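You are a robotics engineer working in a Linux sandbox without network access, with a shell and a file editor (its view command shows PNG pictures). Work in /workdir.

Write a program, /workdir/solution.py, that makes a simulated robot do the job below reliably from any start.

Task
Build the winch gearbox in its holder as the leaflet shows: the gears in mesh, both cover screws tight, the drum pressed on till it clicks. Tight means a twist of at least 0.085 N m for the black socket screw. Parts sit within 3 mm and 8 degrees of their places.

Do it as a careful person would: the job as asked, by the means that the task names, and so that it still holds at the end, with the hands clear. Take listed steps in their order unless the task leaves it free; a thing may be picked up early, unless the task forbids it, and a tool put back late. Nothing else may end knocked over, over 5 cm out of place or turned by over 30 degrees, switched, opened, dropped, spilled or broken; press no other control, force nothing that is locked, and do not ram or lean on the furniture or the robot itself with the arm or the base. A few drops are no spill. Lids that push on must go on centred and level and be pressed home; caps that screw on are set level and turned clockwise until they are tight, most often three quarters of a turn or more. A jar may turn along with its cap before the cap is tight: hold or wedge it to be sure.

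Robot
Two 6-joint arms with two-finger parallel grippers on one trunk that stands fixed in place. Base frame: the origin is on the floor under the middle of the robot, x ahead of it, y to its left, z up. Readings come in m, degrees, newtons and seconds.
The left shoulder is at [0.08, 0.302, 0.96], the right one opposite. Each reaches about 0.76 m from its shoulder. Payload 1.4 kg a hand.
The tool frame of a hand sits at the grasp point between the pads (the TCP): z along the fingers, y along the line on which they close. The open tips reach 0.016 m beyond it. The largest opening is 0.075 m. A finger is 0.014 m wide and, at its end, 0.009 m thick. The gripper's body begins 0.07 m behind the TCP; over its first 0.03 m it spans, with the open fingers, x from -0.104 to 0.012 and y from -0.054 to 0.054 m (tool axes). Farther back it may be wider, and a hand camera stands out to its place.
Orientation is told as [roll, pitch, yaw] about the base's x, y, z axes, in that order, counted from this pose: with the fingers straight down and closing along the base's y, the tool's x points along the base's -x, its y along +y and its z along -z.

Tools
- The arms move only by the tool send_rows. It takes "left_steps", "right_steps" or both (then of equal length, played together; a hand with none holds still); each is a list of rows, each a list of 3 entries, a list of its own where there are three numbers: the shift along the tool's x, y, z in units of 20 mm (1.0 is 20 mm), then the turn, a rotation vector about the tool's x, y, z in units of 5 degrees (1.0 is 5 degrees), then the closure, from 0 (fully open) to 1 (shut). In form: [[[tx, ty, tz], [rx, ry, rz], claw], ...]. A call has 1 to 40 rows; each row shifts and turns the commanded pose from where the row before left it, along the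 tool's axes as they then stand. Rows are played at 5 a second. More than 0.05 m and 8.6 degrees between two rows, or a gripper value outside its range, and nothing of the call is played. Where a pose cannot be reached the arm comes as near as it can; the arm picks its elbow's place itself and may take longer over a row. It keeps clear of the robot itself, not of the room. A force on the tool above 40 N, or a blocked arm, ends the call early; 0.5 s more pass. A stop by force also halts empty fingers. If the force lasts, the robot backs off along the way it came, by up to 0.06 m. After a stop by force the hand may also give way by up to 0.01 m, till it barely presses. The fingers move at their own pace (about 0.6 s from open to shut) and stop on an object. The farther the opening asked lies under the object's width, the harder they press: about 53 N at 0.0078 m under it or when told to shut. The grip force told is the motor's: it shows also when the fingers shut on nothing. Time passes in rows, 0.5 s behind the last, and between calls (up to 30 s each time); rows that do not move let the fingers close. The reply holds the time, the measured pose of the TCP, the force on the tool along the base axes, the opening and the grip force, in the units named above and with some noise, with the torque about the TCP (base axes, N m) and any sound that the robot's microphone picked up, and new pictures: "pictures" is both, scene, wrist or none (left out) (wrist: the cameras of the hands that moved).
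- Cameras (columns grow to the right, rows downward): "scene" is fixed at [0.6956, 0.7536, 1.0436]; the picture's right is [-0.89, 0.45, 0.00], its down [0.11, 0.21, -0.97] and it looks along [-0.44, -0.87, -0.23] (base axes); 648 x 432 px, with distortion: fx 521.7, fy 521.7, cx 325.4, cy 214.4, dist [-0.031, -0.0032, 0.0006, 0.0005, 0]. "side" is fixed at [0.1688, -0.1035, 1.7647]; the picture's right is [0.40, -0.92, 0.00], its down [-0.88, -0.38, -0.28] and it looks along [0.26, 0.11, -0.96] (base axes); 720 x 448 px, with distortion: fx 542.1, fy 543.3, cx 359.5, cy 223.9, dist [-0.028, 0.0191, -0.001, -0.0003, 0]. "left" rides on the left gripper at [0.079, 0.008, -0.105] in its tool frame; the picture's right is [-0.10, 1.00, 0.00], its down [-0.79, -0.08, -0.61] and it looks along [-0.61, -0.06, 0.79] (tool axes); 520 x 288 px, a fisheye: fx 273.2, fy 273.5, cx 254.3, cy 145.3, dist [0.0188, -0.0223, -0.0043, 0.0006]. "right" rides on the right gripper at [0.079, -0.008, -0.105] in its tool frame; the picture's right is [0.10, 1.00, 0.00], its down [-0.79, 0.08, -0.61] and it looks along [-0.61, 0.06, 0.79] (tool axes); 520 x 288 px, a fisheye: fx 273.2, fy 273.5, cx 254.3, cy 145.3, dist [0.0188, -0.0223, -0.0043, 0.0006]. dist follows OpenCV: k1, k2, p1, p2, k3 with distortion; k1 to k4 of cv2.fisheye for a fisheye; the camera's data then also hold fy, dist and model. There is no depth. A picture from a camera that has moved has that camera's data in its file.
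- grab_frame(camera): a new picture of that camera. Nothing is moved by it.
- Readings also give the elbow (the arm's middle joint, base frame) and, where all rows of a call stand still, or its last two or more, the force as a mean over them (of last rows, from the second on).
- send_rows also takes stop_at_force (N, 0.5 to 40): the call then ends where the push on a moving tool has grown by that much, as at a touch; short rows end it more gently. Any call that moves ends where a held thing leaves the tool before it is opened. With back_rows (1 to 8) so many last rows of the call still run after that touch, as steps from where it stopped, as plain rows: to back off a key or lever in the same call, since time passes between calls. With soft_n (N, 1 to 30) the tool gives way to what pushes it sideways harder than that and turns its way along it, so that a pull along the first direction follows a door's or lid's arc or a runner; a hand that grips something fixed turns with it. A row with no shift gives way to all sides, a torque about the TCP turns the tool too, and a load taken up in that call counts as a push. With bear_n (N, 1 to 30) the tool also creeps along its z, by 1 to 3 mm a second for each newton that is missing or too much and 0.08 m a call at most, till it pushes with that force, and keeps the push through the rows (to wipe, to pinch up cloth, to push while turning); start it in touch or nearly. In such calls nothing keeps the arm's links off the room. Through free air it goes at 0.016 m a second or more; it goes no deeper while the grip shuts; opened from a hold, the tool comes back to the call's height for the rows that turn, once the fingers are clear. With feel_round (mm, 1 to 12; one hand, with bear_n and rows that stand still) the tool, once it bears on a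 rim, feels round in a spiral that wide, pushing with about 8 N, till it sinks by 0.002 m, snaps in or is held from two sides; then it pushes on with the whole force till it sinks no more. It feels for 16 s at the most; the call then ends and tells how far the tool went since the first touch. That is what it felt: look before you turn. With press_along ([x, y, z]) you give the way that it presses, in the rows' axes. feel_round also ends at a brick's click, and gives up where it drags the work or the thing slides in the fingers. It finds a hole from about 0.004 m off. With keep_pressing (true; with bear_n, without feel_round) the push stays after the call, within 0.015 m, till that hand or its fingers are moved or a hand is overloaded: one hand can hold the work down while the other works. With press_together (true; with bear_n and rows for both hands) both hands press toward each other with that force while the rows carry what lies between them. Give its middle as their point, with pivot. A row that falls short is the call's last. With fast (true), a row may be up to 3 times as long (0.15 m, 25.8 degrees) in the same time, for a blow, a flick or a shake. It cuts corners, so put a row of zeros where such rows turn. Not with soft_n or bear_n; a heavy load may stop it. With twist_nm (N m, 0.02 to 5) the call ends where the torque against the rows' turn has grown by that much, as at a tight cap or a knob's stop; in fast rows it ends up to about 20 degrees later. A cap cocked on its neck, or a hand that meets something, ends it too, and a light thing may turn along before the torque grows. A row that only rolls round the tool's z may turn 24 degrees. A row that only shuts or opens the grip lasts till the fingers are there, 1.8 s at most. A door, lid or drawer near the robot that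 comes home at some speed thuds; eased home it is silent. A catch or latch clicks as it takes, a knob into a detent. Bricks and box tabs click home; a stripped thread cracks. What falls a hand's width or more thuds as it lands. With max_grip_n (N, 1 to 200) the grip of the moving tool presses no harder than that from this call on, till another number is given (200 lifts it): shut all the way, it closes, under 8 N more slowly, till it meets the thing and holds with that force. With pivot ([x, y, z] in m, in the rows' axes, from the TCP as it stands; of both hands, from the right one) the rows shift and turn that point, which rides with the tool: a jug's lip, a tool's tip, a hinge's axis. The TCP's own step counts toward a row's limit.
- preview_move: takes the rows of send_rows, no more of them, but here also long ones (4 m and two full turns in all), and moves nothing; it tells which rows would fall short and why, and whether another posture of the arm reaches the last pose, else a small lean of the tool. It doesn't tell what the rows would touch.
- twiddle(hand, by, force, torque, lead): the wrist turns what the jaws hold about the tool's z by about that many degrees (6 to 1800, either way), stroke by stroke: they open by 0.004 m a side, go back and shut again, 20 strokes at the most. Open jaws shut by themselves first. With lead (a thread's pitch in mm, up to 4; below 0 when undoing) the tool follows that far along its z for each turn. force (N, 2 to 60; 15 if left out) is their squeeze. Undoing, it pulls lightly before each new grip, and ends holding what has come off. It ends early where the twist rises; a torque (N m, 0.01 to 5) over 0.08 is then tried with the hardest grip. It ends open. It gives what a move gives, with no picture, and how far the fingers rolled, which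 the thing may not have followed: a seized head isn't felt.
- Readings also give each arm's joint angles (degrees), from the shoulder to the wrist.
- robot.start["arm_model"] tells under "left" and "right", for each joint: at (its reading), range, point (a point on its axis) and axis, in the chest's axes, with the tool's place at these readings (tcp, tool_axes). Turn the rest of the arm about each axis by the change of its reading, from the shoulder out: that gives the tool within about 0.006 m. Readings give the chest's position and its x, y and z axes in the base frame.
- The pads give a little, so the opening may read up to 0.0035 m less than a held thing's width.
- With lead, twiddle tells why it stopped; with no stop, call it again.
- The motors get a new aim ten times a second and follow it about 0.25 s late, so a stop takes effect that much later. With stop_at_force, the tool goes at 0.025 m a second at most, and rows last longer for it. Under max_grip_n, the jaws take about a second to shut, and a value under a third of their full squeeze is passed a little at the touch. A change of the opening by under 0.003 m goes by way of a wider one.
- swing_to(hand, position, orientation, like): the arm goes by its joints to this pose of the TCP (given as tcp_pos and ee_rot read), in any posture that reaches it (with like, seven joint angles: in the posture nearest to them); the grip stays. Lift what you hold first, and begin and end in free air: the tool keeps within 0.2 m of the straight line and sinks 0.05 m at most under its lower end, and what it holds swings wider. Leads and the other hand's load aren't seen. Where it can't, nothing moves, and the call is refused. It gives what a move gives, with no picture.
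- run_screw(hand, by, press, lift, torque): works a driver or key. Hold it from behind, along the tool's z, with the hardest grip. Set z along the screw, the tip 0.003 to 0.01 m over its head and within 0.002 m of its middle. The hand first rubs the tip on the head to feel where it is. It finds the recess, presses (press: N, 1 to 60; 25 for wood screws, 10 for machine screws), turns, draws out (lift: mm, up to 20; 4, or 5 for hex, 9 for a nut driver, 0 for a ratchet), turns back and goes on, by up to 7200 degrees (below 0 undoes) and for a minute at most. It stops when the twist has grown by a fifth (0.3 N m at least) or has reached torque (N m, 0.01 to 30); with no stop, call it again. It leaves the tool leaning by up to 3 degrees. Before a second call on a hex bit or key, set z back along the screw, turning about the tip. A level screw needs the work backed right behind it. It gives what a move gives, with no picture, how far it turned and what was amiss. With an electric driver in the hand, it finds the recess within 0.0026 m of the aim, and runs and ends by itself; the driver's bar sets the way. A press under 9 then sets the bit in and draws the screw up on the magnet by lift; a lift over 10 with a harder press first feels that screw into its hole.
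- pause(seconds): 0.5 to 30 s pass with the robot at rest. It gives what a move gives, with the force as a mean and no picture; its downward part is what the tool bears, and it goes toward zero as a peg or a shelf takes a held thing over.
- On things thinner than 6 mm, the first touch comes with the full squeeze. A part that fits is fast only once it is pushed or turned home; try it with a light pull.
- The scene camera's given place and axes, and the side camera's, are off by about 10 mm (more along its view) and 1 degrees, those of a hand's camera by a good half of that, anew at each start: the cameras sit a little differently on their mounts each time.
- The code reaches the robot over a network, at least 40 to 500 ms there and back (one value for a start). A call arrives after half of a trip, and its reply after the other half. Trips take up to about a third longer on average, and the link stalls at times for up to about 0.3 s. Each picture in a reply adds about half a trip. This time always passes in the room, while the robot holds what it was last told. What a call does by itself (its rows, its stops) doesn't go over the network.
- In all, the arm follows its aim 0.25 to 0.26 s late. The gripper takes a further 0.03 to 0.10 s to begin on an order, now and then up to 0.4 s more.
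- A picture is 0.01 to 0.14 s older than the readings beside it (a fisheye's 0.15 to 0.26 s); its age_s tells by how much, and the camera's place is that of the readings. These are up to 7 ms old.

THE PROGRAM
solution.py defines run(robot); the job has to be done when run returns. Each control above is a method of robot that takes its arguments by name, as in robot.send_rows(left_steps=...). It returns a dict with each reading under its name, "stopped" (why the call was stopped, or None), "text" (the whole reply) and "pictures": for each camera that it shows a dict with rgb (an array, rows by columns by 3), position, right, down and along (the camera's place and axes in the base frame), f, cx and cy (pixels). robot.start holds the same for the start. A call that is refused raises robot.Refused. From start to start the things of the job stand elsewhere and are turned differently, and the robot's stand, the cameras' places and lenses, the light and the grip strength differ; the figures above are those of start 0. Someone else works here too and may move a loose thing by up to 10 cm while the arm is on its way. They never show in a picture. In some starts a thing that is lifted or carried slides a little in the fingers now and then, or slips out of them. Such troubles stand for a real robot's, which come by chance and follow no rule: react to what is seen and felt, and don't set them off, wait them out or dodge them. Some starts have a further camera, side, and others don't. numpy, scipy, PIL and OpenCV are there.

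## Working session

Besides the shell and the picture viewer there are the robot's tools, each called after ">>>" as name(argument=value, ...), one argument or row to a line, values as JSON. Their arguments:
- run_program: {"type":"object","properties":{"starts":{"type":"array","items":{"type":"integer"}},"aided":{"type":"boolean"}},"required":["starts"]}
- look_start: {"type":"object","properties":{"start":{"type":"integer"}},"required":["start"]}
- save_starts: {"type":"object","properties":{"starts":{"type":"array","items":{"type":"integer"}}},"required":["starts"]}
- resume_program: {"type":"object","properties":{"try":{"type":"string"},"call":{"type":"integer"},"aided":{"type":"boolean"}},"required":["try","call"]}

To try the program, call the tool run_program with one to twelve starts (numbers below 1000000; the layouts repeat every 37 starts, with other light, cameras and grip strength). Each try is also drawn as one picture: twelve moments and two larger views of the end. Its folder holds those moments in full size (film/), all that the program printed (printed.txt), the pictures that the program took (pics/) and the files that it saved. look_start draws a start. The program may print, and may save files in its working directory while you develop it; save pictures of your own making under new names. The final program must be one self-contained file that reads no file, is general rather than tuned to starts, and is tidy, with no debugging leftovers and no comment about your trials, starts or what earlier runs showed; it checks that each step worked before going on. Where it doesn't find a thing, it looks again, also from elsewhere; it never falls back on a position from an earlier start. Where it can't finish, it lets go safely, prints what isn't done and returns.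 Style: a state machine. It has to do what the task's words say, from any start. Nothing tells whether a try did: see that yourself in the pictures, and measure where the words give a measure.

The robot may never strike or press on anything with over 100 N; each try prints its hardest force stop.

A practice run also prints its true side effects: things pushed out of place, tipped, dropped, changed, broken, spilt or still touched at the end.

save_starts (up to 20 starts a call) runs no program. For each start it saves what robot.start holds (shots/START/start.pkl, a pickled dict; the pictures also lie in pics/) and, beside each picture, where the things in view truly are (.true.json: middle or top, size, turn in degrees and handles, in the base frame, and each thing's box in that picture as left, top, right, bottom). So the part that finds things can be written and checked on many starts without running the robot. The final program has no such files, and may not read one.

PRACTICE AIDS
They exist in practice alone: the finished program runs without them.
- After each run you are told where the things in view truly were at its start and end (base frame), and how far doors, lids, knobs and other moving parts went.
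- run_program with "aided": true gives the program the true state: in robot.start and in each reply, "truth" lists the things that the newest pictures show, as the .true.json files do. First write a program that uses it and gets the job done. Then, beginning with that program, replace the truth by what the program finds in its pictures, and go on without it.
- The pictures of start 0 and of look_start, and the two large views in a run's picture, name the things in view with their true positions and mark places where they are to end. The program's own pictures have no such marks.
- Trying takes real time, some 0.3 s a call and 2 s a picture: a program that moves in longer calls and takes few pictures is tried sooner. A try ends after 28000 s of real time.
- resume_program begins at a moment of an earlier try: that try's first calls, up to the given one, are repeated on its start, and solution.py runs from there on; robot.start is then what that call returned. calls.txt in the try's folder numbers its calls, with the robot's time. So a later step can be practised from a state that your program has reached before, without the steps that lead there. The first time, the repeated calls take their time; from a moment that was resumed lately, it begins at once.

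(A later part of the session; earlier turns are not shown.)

```bash
cd /workdir && cat src/c_arm.py ex/e21.py dev/jobdev.py lg.sh
```

```text
# --------------------------------------------------------------------------
# The arms
# --------------------------------------------------------------------------

UPPER_ARM, FOREARM, WRIST_LINK = 0.264, 0.2522, 0.074
WRIST_IN_TOOL = np.array([-0.044, 0.0, -0.1663])
ELBOW_CRANK = 13.76
BEAM_CORNER = np.array([0.142, 0.833])      # x and z of the front top edge of the robot's trunk
HAND_BALLS = np.array([[85, 0, -115, 38], [-12, 23, -50, 47], [-12, -23, -50, 47]]) * MM
SQUARES = np.array([[i, j, 0] for i in range(-2, 3) for j in range(-2, 3)]) * GRID


def arm_base(hand):
    return np.array([0.06, 0.3 * SIDE[hand], 0.96])


def posture(hand, pose):
    """Points on the six joint axes, those axes, and how far the pose is within reach.

    The last is a length: the least of what is left of the arm's stretch, of the room before
    the trunk and of the joints' ranges, with a degree counted as two millimetres.
    """
    base, wrist, fingers = arm_base(hand), pose @ WRIST_IN_TOOL, pose.R[:, 2]
    out = unit(at(wrist - base, 0))
    pitch = np.array([-out[1], out[0], 0.0])
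    link = unit(fingers - pitch * (fingers @ pitch))
    shoulder, knuckle = base + 0.02 * out, wrist - WRIST_LINK * link
    span = norm(knuckle - shoulder)
    reach = min(span, UPPER_ARM + FOREARM - 1e-5)
    upper = (np.arctan2((knuckle - shoulder) @ out, knuckle[2] - shoulder[2])
             - np.arccos(min(1, (UPPER_ARM ** 2 + reach ** 2 - FOREARM ** 2) / (2 * UPPER_ARM * reach))))
    bend = np.arccos((reach ** 2 - UPPER_ARM ** 2 - FOREARM ** 2) / (2 * UPPER_ARM * FOREARM))
    elbow = shoulder + UPPER_ARM * (np.sin(upper) * out + np.cos(upper) * UP)
    swivel = cross(pitch, link)
    elbow_angle = np.degrees(bend) + ELBOW_CRANK
    wrist_angle = wrap(np.degrees(np.arctan2(link @ out, link[2]) - upper) - elbow_angle)
    roll_angle = np.degrees(np.arccos(np.clip(swivel @ pose.R[:, 0], -1, 1)))
    across = -SIDE[hand] * np.degrees(np.arctan2(out[1], out[0]))
    beam = norm(np.maximum((pose @ HAND_BALLS[:, :3])[:, ::2] - BEAM_CORNER, 0)) - HAND_BALLS[:, 3]
    spare = min(UPPER_ARM + FOREARM - span, beam.min(),
                2 * MM * min(170 - elbow_angle, 88 - abs(wrist_angle), 118 - roll_angle, 66 - across))
    return (np.array([base, shoulder, elbow, knuckle, wrist, wrist]),
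            np.array([UP, pitch, pitch, pitch, swivel, fingers]), spare)


class Correction:
    """Maps the pose that an arm reads to its true pose over the mat; learnt from pictures.

    Its terms are six joint offsets, the sag of four joints under their load, and a small
    turn and shift of the tool and a shift of the base.
    """
    MEAN = np.r_[np.zeros(6), np.radians([0.02, 0.15, 0.5, 0.4]), np.zeros(9)]
    SIGMA = np.r_[np.radians([0.5, 0.5, 0.8, 1.6, 1.5, 1.5, 0.03, 0.12, 0.2, 0.3, 0.35, 0.35, 0.35]),
                  np.array([1.5, 1.5, 1.5, 20, 20, 2]) * MM]
    MASSES = np.array([1.0, 1.0, 0.45, 0.4, 0.7])
    SCATTER = np.diag(np.square(np.r_[np.radians([0.28] * 3), [1.0 * MM] * 3]))

    def __init__(self, hand):
        self.hand = hand
        self.terms = self.MEAN.copy()
        self.covariance = np.diag(self.SIGMA ** 2)
        self.latest = None

    def model(self, read):
        """The true pose by the terms alone, and how it changes with them."""
        points, axes, _ = posture(self.hand, read)
        centres = np.array([(points[1] + points[2]) / 2, (points[2] + points[3]) / 2,
                            0.3 * points[3] + 0.7 * points[4], points[4], read @ np.array([-0.04, 0, -0.1])])
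        moments = (cross(UP, axes[1:5, None]) * (centres - points[1:5, None])).sum(2)
        loads = -9.81 * np.triu(moments) @ self.MASSES
        angles = self.terms[:6] + np.r_[0, self.terms[6:10] * loads, 0]
        pose = read @ Pose(self.terms[13:16], turn(self.terms[10:13]))
        for point, axis, angle in zip(points[::-1], axes[::-1], angles[::-1]):
            R = turn(axis * angle)
            pose = Pose(point - R @ point, R) @ pose
        joints = np.r_[axes.T, cross(axes, pose.p - points).T]
        tool = np.kron(np.eye(2), pose.R)
        return pose.shifted(self.terms[16:]), np.c_[joints, joints[:, 1:5] * loads, tool, np.eye(6)[:, 3:]]

    def true(self, read):
        pose = self.model(read)[0]
        if self.latest is None:
            return pose
        where, rest = self.latest
        away = norm(read.p - where.p) + angle_between(read.R, where.R) * 2 * MM
        return pose.nudged(rest * np.exp(-(away / 0.06) ** 2))

    def read(self, true, rounds=4):
        """The reading at which the tool truly has this pose."""
        pose = true
        for _ in range(rounds):
            pose = pose.nudged(true.minus(self.true(pose)))
        return pose

    def doubt(self, read):
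        J = self.model(read)[1]
        return J @ self.covariance @ J.T + self.SCATTER

    def learn(self, read, seen, covariance):
        """Takes in a pose that is known but for whole squares of the grid; None if it can't be."""
        pose, J = self.model(read)
        spread = J @ self.covariance @ J.T + self.SCATTER + covariance
        misses = np.array([seen.shifted(shift).minus(pose) for shift in SQUARES])
        surprises = (misses * np.linalg.solve(spread, misses.T).T).sum(1)
        best = surprises.argmin()
        if surprises[best] > 250:
            return None
        gain = self.covariance @ J.T @ np.linalg.inv(spread * max(1, surprises[best] / 15))
        self.terms = self.terms + gain @ misses[best]
        self.covariance = self.covariance - gain @ J @ self.covariance
        seen = seen.shifted(SQUARES[best])
        self.latest = read, seen.minus(self.model(read)[0])
        return seen


class Arm:
    """One arm with its gripper and camera. All poses given to it and by it are true poses."""

    def __init__(self, robot, hand):
        self.robot, self.hand = robot, hand
        self.correction = Correction(hand)
        self.reply = robot.start
        self.aim = self.reading()
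        self.claw = 0.0
        picture = robot.start['pictures'][hand]
        self.nominal = self.reading().inv() @ camera_pose(picture)
        self.nominal.p = np.array([0.079, 0.008 * SIDE[hand], -0.105])
        self.mount = None

    def value(self, name):
        return self.reply[f'{self.hand}_{name}']

    def reading(self):
        about_x, about_y, about_z = (turn(v) for v in np.diag(np.radians(self.value('ee_rot'))))
        return Pose(self.value('tcp_pos'), about_z @ about_y @ about_x @ FINGERS_DOWN)

    @property
    def pose(self):
        return self.correction.true(self.reading())

    @property
    def width(self):
        return self.value('gripper_width')

    @property
    def force(self):
        return np.array(self.reply.get(f'{self.hand}_mean force', self.value('wrist_force')))

    def spare(self, pose, rise=0.0):
        """How far a pose is within reach, and the one so much above it."""
        read = self.correction.read(pose, 1)
        return min(posture(self.hand, read.shifted(UP * z))[2] for z in {0.0, rise})

    def rows(self, start, goal, step, swing=8.0):
        """Rows that lead straight from one commanded pose to another."""
        local = start.inv() @ goal
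        twist = rotvec(local.R)
        count = int(np.ceil(max(norm(local.p) / step, np.degrees(norm(twist)) / swing, 1e-6)))
        return [[(turn(-twist * k / count) @ local.p / count / 0.02).tolist(),
                 (np.degrees(twist) / count / 5).tolist(), self.claw] for k in range(count)]

    def still(self, count):
        return [[[0, 0, 0], [0, 0, 0], self.claw]] * count

    def send(self, rows, aim=None, **options):
        """Plays rows, and tells why they were stopped. aim is where they leave the command."""
        for k in range(0, len(rows), 40):
            self.reply = self.robot.send_rows(**{f'{self.hand}_steps': rows[k:k + 40]}, **options)
            if self.reply['stopped']:
                break
        lost = aim is None or self.reply['stopped'] or 'out of reach' in self.reply['text']
        self.aim = self.reading() if lost else aim
        if 'left the tool' in (self.reply['stopped'] or ''):
            raise Trouble('the part has slipped out of the fingers')
        return self.reply['stopped']

    def path(self, poses, step):
        """Rows through these poses, and the commanded pose at their end."""
        rows, aim = [], self.aim
        for pose in poses:
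            goal = self.correction.read(pose)
            rows += self.rows(aim, goal, step)
            aim = goal
        return rows, aim

    def move(self, *poses, step=0.03, learn=0.0, **options):
        """Goes through the poses on straight lines, in free air; why it was stopped, if it was.

        The joints' friction leaves the hand off its command. What it leaves after a way down
        repeats itself, and the share learn of it is taken out of the ways that follow.
        """
        stopped = self.send(*self.path(poses, step), **options)
        now = self.reading()
        self.aim = self.aim.toward(now, 0.8 if norm(self.aim.p - now.p) > 4.5 * MM else learn)
        return stopped

    def touch(self, depth, force):
        """Goes slowly straight down, by depth at the most; whether the hand met something."""
        start = self.aim
        goal = self.shifted_aim(-UP * depth)
        stopped = self.send(self.rows(start, goal, 1.5 * MM), goal, stop_at_force=force)
        if stopped:
            now = self.reading()
            self.aim = start.toward(goal, (start.p[2] - now.p[2]) / (start.p[2] - goal.p[2])).toward(now, 0.35)
        return bool(stopped)

    def shifted_aim(self, way):
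        now = self.reading()
        return self.aim.nudged(self.correction.read(self.correction.true(now).shifted(way)).minus(now))

    def shift(self, way, step=2 * MM, settle=0, **options):
        """Goes on by this way from where the command stands."""
        aim = self.shifted_aim(way)
        return self.send(self.rows(self.aim, aim, step) + self.still(settle), aim, **options)

    def roll(self, angle, swing, **options):
        """Turns the tool about its own z, by swing degrees a row at the most."""
        count = int(np.ceil(abs(angle) / swing))
        rows = [[[0, 0, 0], [0, 0, angle / count / 5], self.claw]] * count
        return self.send(rows, self.aim @ Pose([0, 0, 0], spin(angle)), **options)

    def wiggle(self, point, yaws, sink=0.0, **options):
        """Turns through these angles about the upright line through a point, sinking at the start."""
        now = self.reading()
        true = self.correction.true(now)
        rows, aim = [], self.aim
        for count, yaw in enumerate(yaws, 1):
            pose = Pose(point + spin(yaw) @ (true.p - point) - UP * sink * min(1, count / 3), spin(yaw) @ true.R)
            goal = self.aim.nudged(self.correction.read(pose).minus(now))
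            rows += self.rows(aim, goal, 0.01)
            aim = goal
        return self.send(rows, aim, **options)

    def set_opening(self, width, **options):
        self.claw = float(np.clip(1 - width / OPENING, 0, 1))
        return self.send(self.still(2), self.aim, **options)

    def snap(self):
        return self.robot.grab_frame(camera=self.hand)['pictures'][self.hand]

    def look(self, picture=None):
        """A picture with the camera's true pose. What it tells is learnt by the correction."""
        picture = picture or self.snap()
        read = camera_pose(picture) @ self.nominal.inv()
        tool = self.correction.true(read)
        shot = Shot(picture, tool @ self.mount)
        shot.hidden = gripper_mask(shot, tool, self.width)
        lever = np.eye(6)
        lever[3:, :3] = cross(np.eye(3), shot.pose.p - tool.p).T
        doubt = lever @ self.correction.doubt(read) @ lever.T
        found = locate_on_grid(shot, 2.5 * np.sqrt(np.diag(doubt)))
        back = np.linalg.inv(lever)
        seen = found and self.correction.learn(read, found[0] @ self.mount.inv(), back @ found[1] @ back.T)
        shot.located = seen is not None
        shot.tool = seen or tool
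        shot.pose = shot.tool @ self.mount
        return shot


skip_failures()
def previews(robot):
    rng = np.random.default_rng(0); out = []; h = 'right'; a = Arm(robot, h)
    for k in range(130):
        az, r = rng.uniform(50, 80), rng.uniform(.28, .56); p = arm_base(h) + r * np.array([np.cos(np.radians(az)), np.sin(np.radians(az)), 0]); p[2] = rng.uniform(.755, .9)
        P = Pose(p, attitude(az + rng.uniform(-90, 90), rng.uniform(-10, 25)))
        if p[0] < .2: continue
        mid = Pose([.36, -.1, .88], attitude(P.yaw * .5, 0)); mid2 = Pose([.36, P.p[1] * .5, .86], attitude(P.yaw * .8, 0))
        o = robot.preview_move(right_steps=a.rows(a.aim, mid, 5, 400) + a.rows(mid, mid2, 5, 400) + a.rows(mid2, P, 5, 400)); out.append((h, P.p, P.R, 0, o['text']))
    pickle.dump(out, open('prev.pkl', 'wb'))
_main = dev_main
def dev_main(robot):
    if robot.start['left_tcp_pos'][0] * 1e4 % 2 < 5: previews(robot.r)
    _main(robot)
NS = [0]
def tighten(self):
    screw = self.plan.thing; arm, first, last = plan_turning(self.arms, self.bench, screw); L('turning', arm.hand, first, last)
    self.use(arm); arm.claw = 1 - .017 / OPENING
    T = lambda z, yaw: Pose(at(screw.pose.p, z * MM + HEEL[2]), attitude(yaw, 0)); mid = (first + last) / 2
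    self.travel(T(812, mid)); s = arm.look(); self.see_case(s); screw.pose = self.bench.case @ Pose([0, self.plan.step.place, POST_TOP - MM])
    self.measure(s, screw.shape.outline, screw.pose, freedom((1, 1, 0), (1, 1, .3)))
    self.descend(T(800, mid)); self.descend(T(791, mid)); home = arm.aim; sweep = min(first - last, 110)
    tq = lambda: (arm.value('wrist_torque'), arm.value('gripper_force'), round(arm.pose.yaw, 1))
    def see(tag):
        s = arm.look(); L(tag, tq(), _truth('screw', screw.pose.p), 'pic yaw', round(s.tool.yaw, 1), mm(s.tool.p - screw.pose.p))
    def back():
        arm.set_opening(.017); goal = home @ Pose([0, 0, 0], spin(-sweep / 2)); ang = np.degrees(rotvec(arm.aim.R.T @ goal.R)[2])
        arm.roll(ang, 20); arm.send(arm.rows(arm.aim, goal, .003), goal)
    NS[0] += 1
    for k in range(16):
        back(); arm.set_opening(0, max_grip_n=12); t0 = tq()
        stop = arm.roll(sweep, 12, twist_nm=.06); see(f'STROKE {k} before {t0} after')
        if stop: break
    for k, tw in enumerate((.1, .15, .2) if NS[0] == 1 else (.12, .25, .4, .7)):
        back(); arm.set_opening(0, max_grip_n=200); t0 = tq()
        stop = arm.roll(40, 1.5, twist_nm=tw); see(f'FINAL {tw} before {t0} after'); L(arm.reply['text'][-300:].replace('\n', ' | '))
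    arm.set_opening(.017); self.rise(.025); s = arm.look(); self.measure(s, screw.shape.outline, screw.pose.shifted(-UP * 3 * MM), freedom((1, 1, 0), (.3, .3, 2)))
    return self.done
Job.tighten = tighten
_fr = Job.feel_round
def feel_round(self):
    t = REC.t; _fr(self); L('FEEL', round(REC.t - t), self.arm.reply['stopped'])
Job.feel_round = feel_round
_thread = Job.thread
def thread(self):
    step, arm = self.plan.step, self.arm
    if step.kind == 'drum':
        middle = self.target; hunt = Hunt(arm.pose.yaw)
        for k in range(6):
            self.target = middle.shifted(hunt.best()); self.hop(step.entry + .007); self.sink(step.seat, step.entry)
            if self.height < step.entry - .003: break
            hunt.missed(self.part.p - middle.p)
        else:
            self.target = middle; self.hop(step.entry + .007); self.sink(step.seat, step.entry); self.feel_round()
        for k in range(16):
            arm.shift(-UP * .002, step=MM, settle=2)
            if arm.force[2] > 32 or 'click' in arm.reply['text']: break
        self.rise(.003)
        return self.release
    return _thread(self)
Job.thread = thread
# ---- logging wrappers ----
def _truth(kind, p):
    c = [t for t in REC.truth or [] if all(w in t['name'] for w in kind.split())]
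    t = min(c, key=lambda t: norm(np.array(t['centre']) - p)) if c else None
    return t and (t['centre'], t['tilt'], t['yaw'])
def _sounds(r): return ' | '.join(l for l in r['text'].split('\n') if not any(k in l for k in ('left_', 'right_', 'chest', 't: ', 'joints allow', 'stopped in')))
def _state(name):
    f = getattr(Job, name)
    def g(self):
        L('==', name, self.todo[0].kind if self.todo else '')
        try: nxt = f(self)
        except Trouble as e: L('!! TROUBLE', e); raise
        if name == 'choose' and self.plan and self.todo:
            p = self.plan; L('   plan', p.thing.kind, mm(p.thing.pose.p), p.arm.hand, p.angles, mm(p.opening), 'goal', mm(p.goal.p), round((p.goal @ p.held().inv()).yaw), 'step' if p.step else 'ASIDE', p.merit)
        if name in ('survey', 'search'):
            b = self.bench; L('   case', mm(b.case.p), b.case.yaw, 'block', b.block and mm(b.block.p), *[f'{t.kind}{"~" * int(t.lying)} {np.round(t.pose.p * 1e3).astype(int)}' for t in b.loose])
        return nxt
    g.__name__ = name; setattr(Job, name, g)
STATES = 'orient survey search choose approach grip carry set_down thread seat feel inspect take_again tighten press recover put_aside finish'.split()
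_measure = Job.measure
def _m(self, shot, outline, pose, cov, search=2.0):
    out, share = _measure(self, shot, outline, pose, cov, search); who = sys._getframe(1).f_code.co_name
    L('     ', who, mm(out.p), 'd', dm(out.minus(pose)), f'share {share:.2f}', '' if shot.located else 'UNLOCATED', _truth(self.plan.thing.kind, out.p) or '' if who != 'see_case' else '')
    if who != 'see_case':
        big = np.ptp(outline(UP)[0], axis=0).max() > .06; zoomed(shot, [(outline, out)], who, 165 if big else 70)
    return out, share
Job.measure = _m
_send = Arm.send
def _s(self, rows, aim=None, **k):
    r = _send(self, rows, aim, **k); who = [sys._getframe(i).f_code.co_name for i in (1, 2, 3)]
    p = (self.pose @ JOB.held).p if JOB.held else self.pose.p
    near = JOB.held and JOB.plan.step and JOB.bench.case.inv() @ p - [0, JOB.plan.step.place, 0]
    L('        ', who[2] if who[1] == 'sink' else '', who[1], who[0], len(rows), ('rel', mm(near)) if JOB.held and JOB.plan.step and norm(near[:2]) < .02 else mm(p), 'F', self.force.round(0), 'w', mm(self.width), 'STOP' * bool(r), _sounds(self.reply)[:300])
    return r
Arm.send = _s
JOB = None; SKIP = (); _skips = [0]
def dev_main(robot):
    global JOB
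    for n in STATES:
        if hasattr(Job, n): _state(n)
    JOB = Job(robot)
    JOB.todo = [s for k, s in enumerate(LEAFLET)]
    if SKIP:
        f = Job.survey
        def survey(self):
            n = f(self); self.todo = [s for k, s in enumerate(LEAFLET) if k not in SKIP]; Job.survey = f; return n
        Job.survey = survey
    JOB.run()
def skip_failures():
    _recover = Job.recover
    def recover(self):
        nxt = _recover(self)
        if not self.held and (nxt == self.survey or self.troubles > 2):
            L('## SKIP STEP'); self.arm.set_opening(.05); self.plan = None; self.troubles = 0; self.todo.pop(0); _skips[0] += 1
            return self.choose if _skips[0] < 4 else self.finish
        return nxt
    Job.recover = recover
    _search = Job.search
    def search(self):
        nxt = _search(self)
        if nxt == self.survey: self.plan = None; raise Trouble('not found by search')
        return nxt
    Job.search = search
#!/bin/bash
# lg.sh RUN from to : compact log
awk -v a=$2 -v b=$3 '$1>=a && $1<=b' /workdir/runs/$1/log.txt | sed -E 's/ +/ /g; s/\[ /[/g; s/\(.rel., array\(//; s/\)\)//; s/\.([] ,])/\1/g' | cut -d' ' -f2,4- | cut -c1-${W:-170}
```

```bash
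cd /workdir && grep -n "^== \|TROUBLE" runs/031_start2/log.txt | head -5; ls runs/031_start2 | head -20; grep -c . runs/031_start2/log.txt; grep "TROUBLE\|FEEL\|FINAL\|click" runs/031_start2/log.txt | cut -c1-200 | head -60
```

```text
166: 133  385.4 !! TROUBLE the fingers stand 0 mm apart on the short shaft
173: 140  401.9 !! TROUBLE not found by search
218: 173  514.5 !! TROUBLE the long shaft is not at its place
225: 180  531.6 !! TROUBLE not found by search
352: 263  694.9 !! TROUBLE the part has slipped out of the fingers
calls.txt
film
film.png
log.pkl
log.txt
my_0037_0.png
my_0039_1.png
my_0051_2.png
my_0054_3.png
my_0056_4.png
my_0066_5.png
my_0069_6.png
my_0071_7.png
my_0081_8.png
my_0095_9.png
my_0183_10.png
my_0185_11.png
my_0205_12.png
my_0208_13.png
my_0210_14.png
600
 107  292.4 FEEL 17 None
 110  312.8 FEEL 17 None
 113  333.5 FEEL 17 None
 116  354.4 FEEL 17 None
 133  385.4 !! TROUBLE the fingers stand 0 mm apart on the short shaft
 140  401.9 !! TROUBLE not found by search
 153  444.7 FEEL 17 None
 156  465.6 FEEL 18 None
 159  486.7 FEEL 17 None
 173  514.5 !! TROUBLE the long shaft is not at its place
 180  531.6 !! TROUBLE not found by search
 263  694.9 !! TROUBLE the part has slipped out of the fingers
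 302  774.8 FINAL 0.1 before ([0.07, -0.1, 0.02], 55.6, np.float64(84.3)) after ([0.06, 0.03, 0.05], 55.9, np.float64(45.3)) ([0.329, 0.008, 0.789], 0, 19.0) pic yaw 45.30 [ 0.2  0.9 24.7]
 308  785.9 FINAL 0.15 before ([0.1, -0.04, -0.04], 55.9, np.float64(84.4)) after ([0.08, 0.03, 0.06], 55.6, np.float64(45.4)) ([0.329, 0.008, 0.789], 0, -21.0) pic yaw 45.40 [-1.8 -1.2 23.6]
 314  796.9 FINAL 0.2 before ([-0.05, 0.06, -0.02], 55.8, np.float64(84.5)) after ([0.1, 0.0, 0.06], 56.1, np.float64(45.5)) ([0.33, 0.008, 0.789], 0, -58.0) pic yaw 45.50 [-1.  -0.7 24.1]
 413  952.2 FINAL 0.12 before ([-0.02, 0.01, 0.02], 56.0, np.float64(90.0)) after ([-0.03, 0.0, 0.01], 56.3, np.float64(70.4)) ([0.33, -0.107, 0.787], 1, 32.0) pic yaw 70.40 [ 0.2  0.  23.8]
 419  965.5 FINAL 0.25 before ([0.01, 0.0, -0.03], 56.2, np.float64(89.8)) after ([0.02, -0.03, 0.22], 56.1, np.float64(51.9)) ([0.33, -0.107, 0.787], 0, 28.0) pic yaw 51.90 [-0.2  0.4 24.2]
 425  977.3 FINAL 0.4 before ([-0.02, 0.01, 0.0], 55.7, np.float64(90.0)) after ([-0.04, 0.0, 0.21], 55.7, np.float64(51.9)) ([0.33, -0.107, 0.788], 1, 28.0) pic yaw 51.90 [-0.6  0.3 23.5]
 431  988.3 FINAL 0.7 before ([-0.02, 0.08, -0.04], 56.6, np.float64(90.0)) after ([-0.04, 0.02, 0.19], 56.4, np.float64(51.8)) ([0.33, -0.107, 0.787], 1, 28.0) pic yaw 51.80 [-0.3  0.5 23.8]
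```

```bash
cd /workdir && W=190 ./lg.sh 031_start2 36 182
```

```text
36 travel move 15 [328.2 116.1 785.2] F [-2 1 0] w 31.30 
37 see_thing [328.3 120.3 740 ] d [0 0 0 0.3 0 -0 ] share 0.58 ([0.338, 0.13, 0.747], 0, -169.0)
37 == grip bush
38 descend move 4 [328.3 119.2 771 ] F [-2 1 2] w 31.30 
39 see_thing [328.2 120.1 740 ] d [0 0 0 -0.1 -0.5 -0 ] share 0.64 ([0.338, 0.13, 0.747], 0, -169.0)
40 descend move 3 [328.3 119.5 764.3] F [-0 0 1] w 31.30 
41 close_on set_opening 2 [328.4 119.9 764.1] F [-2 0 1] w 15.60 
41 == carry bush
42 travel move 13 [-0.4, 0.8, 30.8] F [-2 2 1] w 15.60 
43 see_case [320 -59.9 740 ] d [0 0 0 -0.2 -0 -0 ] share 0.76 
44 carry move 5 [-0 , 1.5, 21.2] F [-1 0 1] w 15.60 
44 == thread bush
45 hop move 3 [0.1, 0.2, 22 ] F [0 -1 -1] w 15.60 
46 thread sink touch 14 [1.3, -0.4, 14.9] F [-2 3 0] w 15.60 STOP 
47 twist_in wiggle 8 [0.9, -0.1, 10.8] F [-3 4 1] w 15.60 
48 twist_in sink touch 7 [0.8, -0.4, 8.4] F [-1 -0 2] w 15.60 STOP 
48 == seat bush
49 let_go set_opening 2 [0.7, -0.5, 8.4] F [-0 -0 1] w 23.70 
49 == inspect bush
50 rise shift 8 [320.5 -21.6 799.6] F [0 -1 -2] w 23.70 
51 see_case [320.2 -60.4 740 ] d [0 -0 0 0.1 -0.6 0 ] share 0.75 
51 inspect [319.7 -22.3 749 ] d [0.4 -0.1 -0 -0.3 -0.4 1 ] share 0.41 ([0.329, -0.013, 0.755], 0, 154.0)
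51 == choose bush
51 plan bush [211.7 111.6 740 ] right (12, -7, 0) 31.00 goal [320.2 -82.4 748 ] 60 step 8.44
51 == approach bush
52 travel move 22 [240.5 430.9 948.8] F [-2 -0 -0] w 23.70 
53 travel move 27 [217.3 109.7 778.9] F [-1 -2 1] w 30.60 
54 see_thing [212.3 111.2 740 ] d [0 0 0 0.2 -0.3 0 ] share 0.67 ([0.222, 0.121, 0.747], 0, 121.0)
54 == grip bush
55 descend move 3 [213.2 110.8 770.8] F [3 4 -0] w 30.60 
56 see_thing [212.4 111.3 740 ] d [0 0 0 -0.1 0.1 0 ] share 0.73 ([0.222, 0.121, 0.747], 0, 121.0)
57 descend move 2 [213.5 112 766.8] F [-1 -2 1] w 30.60 
58 close_on set_opening 2 [213.2 112.4 766.4] F [2 3 3] w 15.20 
58 == carry bush
59 travel move 18 [-2.9, 0.9, 30.9] F [1 0 -0] w 15.20 
60 see_case [320.3 -60.5 740 ] d [-0 0 -0 0.1 -0.1 0 ] share 0.59 
61 carry move 5 [-2.1, 0.6, 21.2] F [0 -1 2] w 15.20 
61 == thread bush
62 hop move 3 [0.1, -0.9, 22.3] F [-1 -1 -0] w 15.20 
63 thread sink touch 14 [1 , -0.5, 8.8] F [-2 0 3] w 15.20 STOP 
63 == seat bush
64 let_go set_opening 2 [1.3, -0.7, 8.7] F [-2 -1 1] w 24.20 
64 == inspect bush
65 rise shift 8 [321.7 -82.4 803.3] F [1 0 -2] w 24.20 
66 see_case [320.3 -60.4 740 ] d [-0 0 -0 0 0.1 0 ] share 0.52 
66 inspect [320.5 -82.5 747.8] d [0.4 -0.1 0 0.3 -0 -0.2] share 0.73 ([0.33, -0.073, 0.755], 0, 169.0)
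66 == choose bush
66 plan bush [457.3 226.8 740 ] left (-96, 0, 0) 31.00 goal [320.3 -52.4 748 ] -60 step 7.51
66 == approach bush
67 travel move 16 [242.8 -432.5 947.9] F [-3 1 -1] w 24.20 
68 travel move 22 [458.7 225 846.3] F [-2 0 -0] w 30.50 
69 see_thing [457.5 225.9 740 ] d [0 0 0 0.1 -1.1 -0 ] share 0.52 ([0.467, 0.236, 0.747], 0, -67.0)
69 == grip bush
70 descend move 20 [456.4 226.1 771.7] F [0 0 1] w 30.50 
71 see_thing [457.2 226 740 ] d [0 0 0 -0.1 0.3 -0 ] share 0.60 ([0.467, 0.236, 0.747], 0, -67.0)
72 descend move 3 [456 225 764] F [-2 1 1] w 30.50 
73 close_on set_opening 2 [456.1 225.3 763.7] F [-3 0 1] w 15.80 
73 == carry bush
74 travel move 26 [-0.3, 0.6, 30.5] F [-2 3 2] w 15.80 
75 see_case [320.3 -60.4 740 ] d [0 0 0 0.1 0 -0 ] share 0.72 
76 carry move 5 [-0.2, 0.8, 19.2] F [-3 4 0] w 15.80 
76 == thread bush
77 hop move 3 [1.7, -0.9, 22.7] F [-3 3 0] w 15.80 
78 thread sink touch 15 [0.7, 0.2, 8.8] F [3 -4 1] w 15.80 STOP 
78 == seat bush
79 let_go set_opening 2 [0.3, -1.3, 8.7] F [-2 2 1] w 23.50 
79 == inspect bush
80 rise shift 8 [320.6 -52.4 800.1] F [1 -0 -2] w 23.50 
81 see_case [320.4 -60.4 740 ] d [-0 -0 0 0.1 -0 0 ] share 0.60 
81 inspect [320.2 -52.5 747.6] d [-0.3 0.5 0 -0.2 -0.1 -0.4] share 0.65 ([0.33, -0.042, 0.755], 0, -31.0)
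81 == choose short shaft
81 plan short shaft [499.4 156.2 748 ] left (12, 0, 0) 20.00 goal [320.4 -22.4 747.5] -84 step 8.43
81 == approach short shaft
82 travel move 20 [502 156.3 818.2] F [-0 1 1] w 19.60 
83 == grip short shaft
84 descend move 6 [498.8 155.6 802.1] F [1 -0 1] w 19.60 
86 descend move 3 [499 155.1 793.6] F [-4 0 1] w 19.60 
87 close_on set_opening 2 [500 155.7 793.6] F [-5 2 0] w 4.70 
87 == carry short shaft
88 travel move 30 [-0.9, -2.5, 36 ] F [2 -2 1] w 4.70 
89 see_case [320.2 -60.4 740 ] d [-0 0 -0.3 -0.3 0 -0 ] share 0.65 
90 carry move 5 [0.4, -1.3, 27.4] F [-0 -0 1] w 4.70 
90 == thread short shaft
91 hop move 3 [-0 , 1.3, 27.7] F [3 -5 0] w 4.70 
92 thread sink touch 18 [1.6, 1.8, 9.1] F [-0 -1 2] w 4.70 STOP 
92 == seat short shaft
93 let_go set_opening 2 [1.3, 1.8, 8.8] F [0 -1 1] w 13.50 
93 == inspect short shaft
94 rise shift 8 [321.3 -22.8 822.5] F [2 -3 -2] w 13.50 
95 see_case [320.2 -60.4 740 ] d [0 0 0.1 -0 -0.1 -0 ] share 0.58 
95 inspect [320.5 -22.7 747.9] d [0.6 0 0 0.2 -0.3 0.4] share 0.61 ([0.33, -0.013, 0.769], 0, 172.0)
95 == choose short shaft
95 plan short shaft [498.3 122.2 748 ] left (36, 0, 0) 20.00 goal [320.2 -52.4 747.5] -24 step 9.86
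95 == approach short shaft
96 travel move 33 [499.3 122.4 817.4] F [1 -1 1] w 20.40 
97 == grip short shaft
98 descend move 5 [500.6 121.8 802.8] F [4 -1 1] w 20.40 
100 descend move 3 [498.1 121.9 794.6] F [-4 1 1] w 20.40 
101 close_on set_opening 2 [498.4 121.3 794.5] F [-4 2 1] w 4.30 
101 == carry short shaft
102 travel move 14 [0.8, -1.3, 36.5] F [1 0 2] w 4.20 
103 see_case [320.2 -60.4 740 ] d [-0 -0 0.1 0.1 0 0 ] share 0.70 
104 carry move 5 [0.6, -1 , 26 ] F [1 -2 1] w 4.20 
104 == thread short shaft
105 hop move 3 [0.8, -0.4, 27.8] F [3 -3 -0] w 4.20 
106 thread sink touch 18 [0.6, -0.7, 22.2] F [-1 -0 1] w 4.20 STOP 
107 feel_round feel_round 2 [0.8, 0.2, 20.8] F [0 0 10] w 4.20 the left tool went since the first touch: [0.0002, 0.0005, 0.0]
107 FEEL 17 None
108 hop move 4 [3.7, 0.6, 22.8] F [-3 3 0] w 4.20 
109 thread sink touch 15 [4.5, 0.1, 22.3] F [-3 3 -0] w 4.20 STOP 
110 feel_round feel_round 2 [5.6, 2.6, 20.6] F [0 0 10] w 4.20 the left tool went since the first touch: [0.0, 0.0006, 0.0]
110 FEEL 17 None
111 hop move 6 [5.2, 1.1, 22.4] F [3 -3 1] w 4.30 
112 thread sink touch 15 [5 , 1.1, 22.2] F [2 -2 2] w 4.20 STOP 
113 feel_round feel_round 2 [6.6, 3.3, 20.6] F [0 -0 10] w 4.30 the left tool went since the first touch: [0.0004, 0.0005, 0.0]
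113 FEEL 17 None
114 hop move 6 [5.5, 1.4, 22.4] F [4 -2 1] w 4.30 
115 thread sink touch 15 [5.4, 1.8, 22.1] F [-2 2 0] w 4.30 STOP 
116 feel_round feel_round 2 [7.3, 3.9, 20.8] F [1 0 10] w 4.30 the left tool went since the first touch: [0.0004, 0.0006, 0.0]
116 FEEL 17 None
117 hop move 7 [7.3, 3.2, 20.3] F [5 -4 0] w 4.30 
118 thread sink touch 13 [8.3, 2.3, 16.2] F [1 0 3] w 4.30 STOP 
119 thread sink touch 10 [8.5, 2.5, 16.2] F [-0 1 2] w 4.30 STOP 
119 == seat short shaft
120 hop move 5 [6.8, 0.7, 19.6] F [1 2 -1] w 4.30 
121 seat sink touch 13 [8.5, -0.1, 16.5] F [-3 3 -0] w 4.30 STOP 
122 hop move 5 [6.7, 0.6, 20.1] F [2 -0 -0] w 4.30 
123 seat sink touch 13 [8.3, -0.2, 16.3] F [1 1 2] w 4.30 STOP 
124 hop move 5 [6.9, -1.2, 19 ] F [0 0 -1] w 4.30 
125 seat sink touch 12 [7.8, -1.3, 16.1] F [-0 1 3] w 4.30 STOP 
126 let_go set_opening 2 [7.3, -1.4, 15.8] F [1 -1 1] w 13.60 
126 == feel short shaft
127 rise shift 6 [327.3 -53.8 821 ] F [0 0 -2] w 13.60 
128 feel move 7 [321.4 -52.8 823.8] F [1 -1 0] w 0.10 
129 feel touch 17 [322.2 -53.1 814.3] F [-1 2 1] w 0.10 STOP 
130 rise shift 2 [322.1 -53 817.6] F [3 -4 -0] w 0.10 
130 == take_again short shaft
131 take_again set_opening 2 [321.5 -53.1 817.7] F [1 -1 -1] w 13.00 
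132 descend move 6 [320.8 -52.9 803.1] F [0 0 2] w 13.00 
133 close_on set_opening 2 [320.9 -53.3 802 ] F [-2 3 1] w 0.00 
133 !! TROUBLE the fingers stand 0 mm apart on the short shaft
133 == recover short shaft
134 recover set_opening 2 [321 -53.2 802 ] F [-0 0 0] w 20.10 
134 == search short shaft
135 travel move 9 [322.7 -34.6 878 ] F [-3 4 -0] w 75.00 
137 travel move 18 [318.1 -50.8 878.1] F [2 -3 -0] w 75.00 
139 travel move 32 [320.1 -50.8 879.1] F [5 -5 0] w 75.00 
140 !! TROUBLE not found by search
140 == recover short shaft
140 ## SKIP STEP
141 recover set_opening 2 [319.4 -51.1 878.1] F [1 -2 -0] w 49.90 
141 == choose long shaft
141 plan long shaft [497.2 88.2 748 ] left (-96, 0, 0) 20.00 goal [320.2 -82.4 747.5] 0 step 9.52
141 == approach long shaft
142 travel move 22 [497.8 88.8 832 ] F [4 -3 -0] w 20.20 
143 == grip long shaft
144 descend move 5 [497.6 89 819.5] F [-6 4 -0] w 20.20 
146 descend move 4 [497.2 88.1 810.4] F [-7 4 1] w 20.20 
147 close_on set_opening 2 [497.6 88.4 808.6] F [4 -2 1] w 4.40 
147 == carry long shaft
148 travel move 24 [-1.4, -0.9, 36.9] F [-1 -0 0] w 4.40 
149 see_case [319.8 -60.2 740 ] d [0 -0 -0 -0.4 0.2 0 ] share 0.66 
150 carry move 5 [-1.2, 0.3, 25 ] F [4 -4 0] w 4.40 
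150 == thread long shaft
151 hop move 3 [-0.5, 0.6, 26.7] F [1 -1 -2] w 4.40 
152 thread sink touch 18 [0.8, -0.2, 20.8] F [-0 0 2] w 4.40 STOP 
153 feel_round feel_round 2 [0.5, 0.3, 18.7] F [0 1 9] w 4.40 the left tool went since the first touch: [0.0, 0.0007, 0.0]
153 FEEL 17 None
154 hop move 5 [4.4, 2.5, 22.5] F [-3 4 1] w 4.40 
155 thread sink touch 15 [3.9, 2.7, 20.8] F [0 -0 2] w 4.40 STOP 
156 feel_round feel_round 2 [5.5, 4.4, 19.1] F [0 0 9] w 4.20 the left tool went since the first touch: [0.0003, 0.0004, 0.0]
156 FEEL 18 None
157 hop move 7 [6.2, 3.8, 21.2] F [-4 5 -1] w 4.20 
158 thread sink touch 14 [6.5, 3.3, 20.8] F [-0 -0 2] w 4.20 STOP 
159 feel_round feel_round 2 [7.7, 5 , 19.1] F [0 1 9] w 4.30 the left tool went since the first touch: [0.0006, 0.0007, -0.0001]
159 FEEL 17 None
160 hop move 8 [6.7, 2.8, 20 ] F [6 -5 1] w 4.20 
161 thread sink touch 13 [6.7, 3.7, 15 ] F [2 -2 2] w 4.20 STOP 
162 thread sink touch 10 [6.8, 3.6, 15.3] F [2 -2 0] w 4.20 STOP 
162 == seat long shaft
163 hop move 5 [5.1, 1.8, 18.3] F [3 -2 1] w 4.20 
164 seat sink touch 12 [7 , 1.5, 14.6] F [-2 2 -0] w 4.20 STOP 
165 hop move 4 [5.7, -1.2, 19.6] F [3 -2 -1] w 4.20 
166 seat sink touch 13 [7.3, -2.3, 14.8] F [-2 2 -0] w 4.20 STOP 
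167 hop move 5 [6 , -2.1, 17.3] F [4 -3 -0] w 4.20 
168 seat sink touch 11 [7.4, -2.3, 15.2] F [4 -6 2] w 4.20 STOP 
169 let_go set_opening 2 [6.3, -1.2, 13.9] F [4 -4 0] w 13.60 
169 == feel long shaft
170 rise shift 7 [325.4 -83.4 836.6] F [-0 -0 -1] w 13.60 
171 feel move 7 [320.1 -81.4 838.8] F [2 -2 1] w 0.10 
172 feel touch 17 [320 -81.5 815.4] F [-1 -0 1] w 0.10 
173 rise shift 2 [320.2 -81.2 817.7] F [-1 1 -2] w 0.10 
173 !! TROUBLE the long shaft is not at its place
173 == recover long shaft
174 recover set_opening 2 [320.4 -81.3 818.2] F [-1 1 -1] w 19.80 
174 == search long shaft
175 travel move 12 [318.9 -25.2 878 ] F [1 -1 -0] w 74.70 
177 travel move 18 [317.6 -80.4 877.6] F [3 -7 0] w 74.70 
179 travel move 32 [325.3 -85.1 880.6] F [-1 1 -1] w 74.70 
180 !! TROUBLE not found by search
180 == recover long shaft
180 ## SKIP STEP
181 recover set_opening 2 [323 -83.3 878 ] F [2 -2 0] w 49.90 
181 == choose spacer
181 plan spacer [326.2 167.1 740 ] left (-24, 0, 0) 25.00 goal [319.8 -82.2 761.5] -24 step 7.90
181 == approach spacer
182 travel move 14 [319.2 170 775.9] F [2 -1 -1] w 24.30 
```

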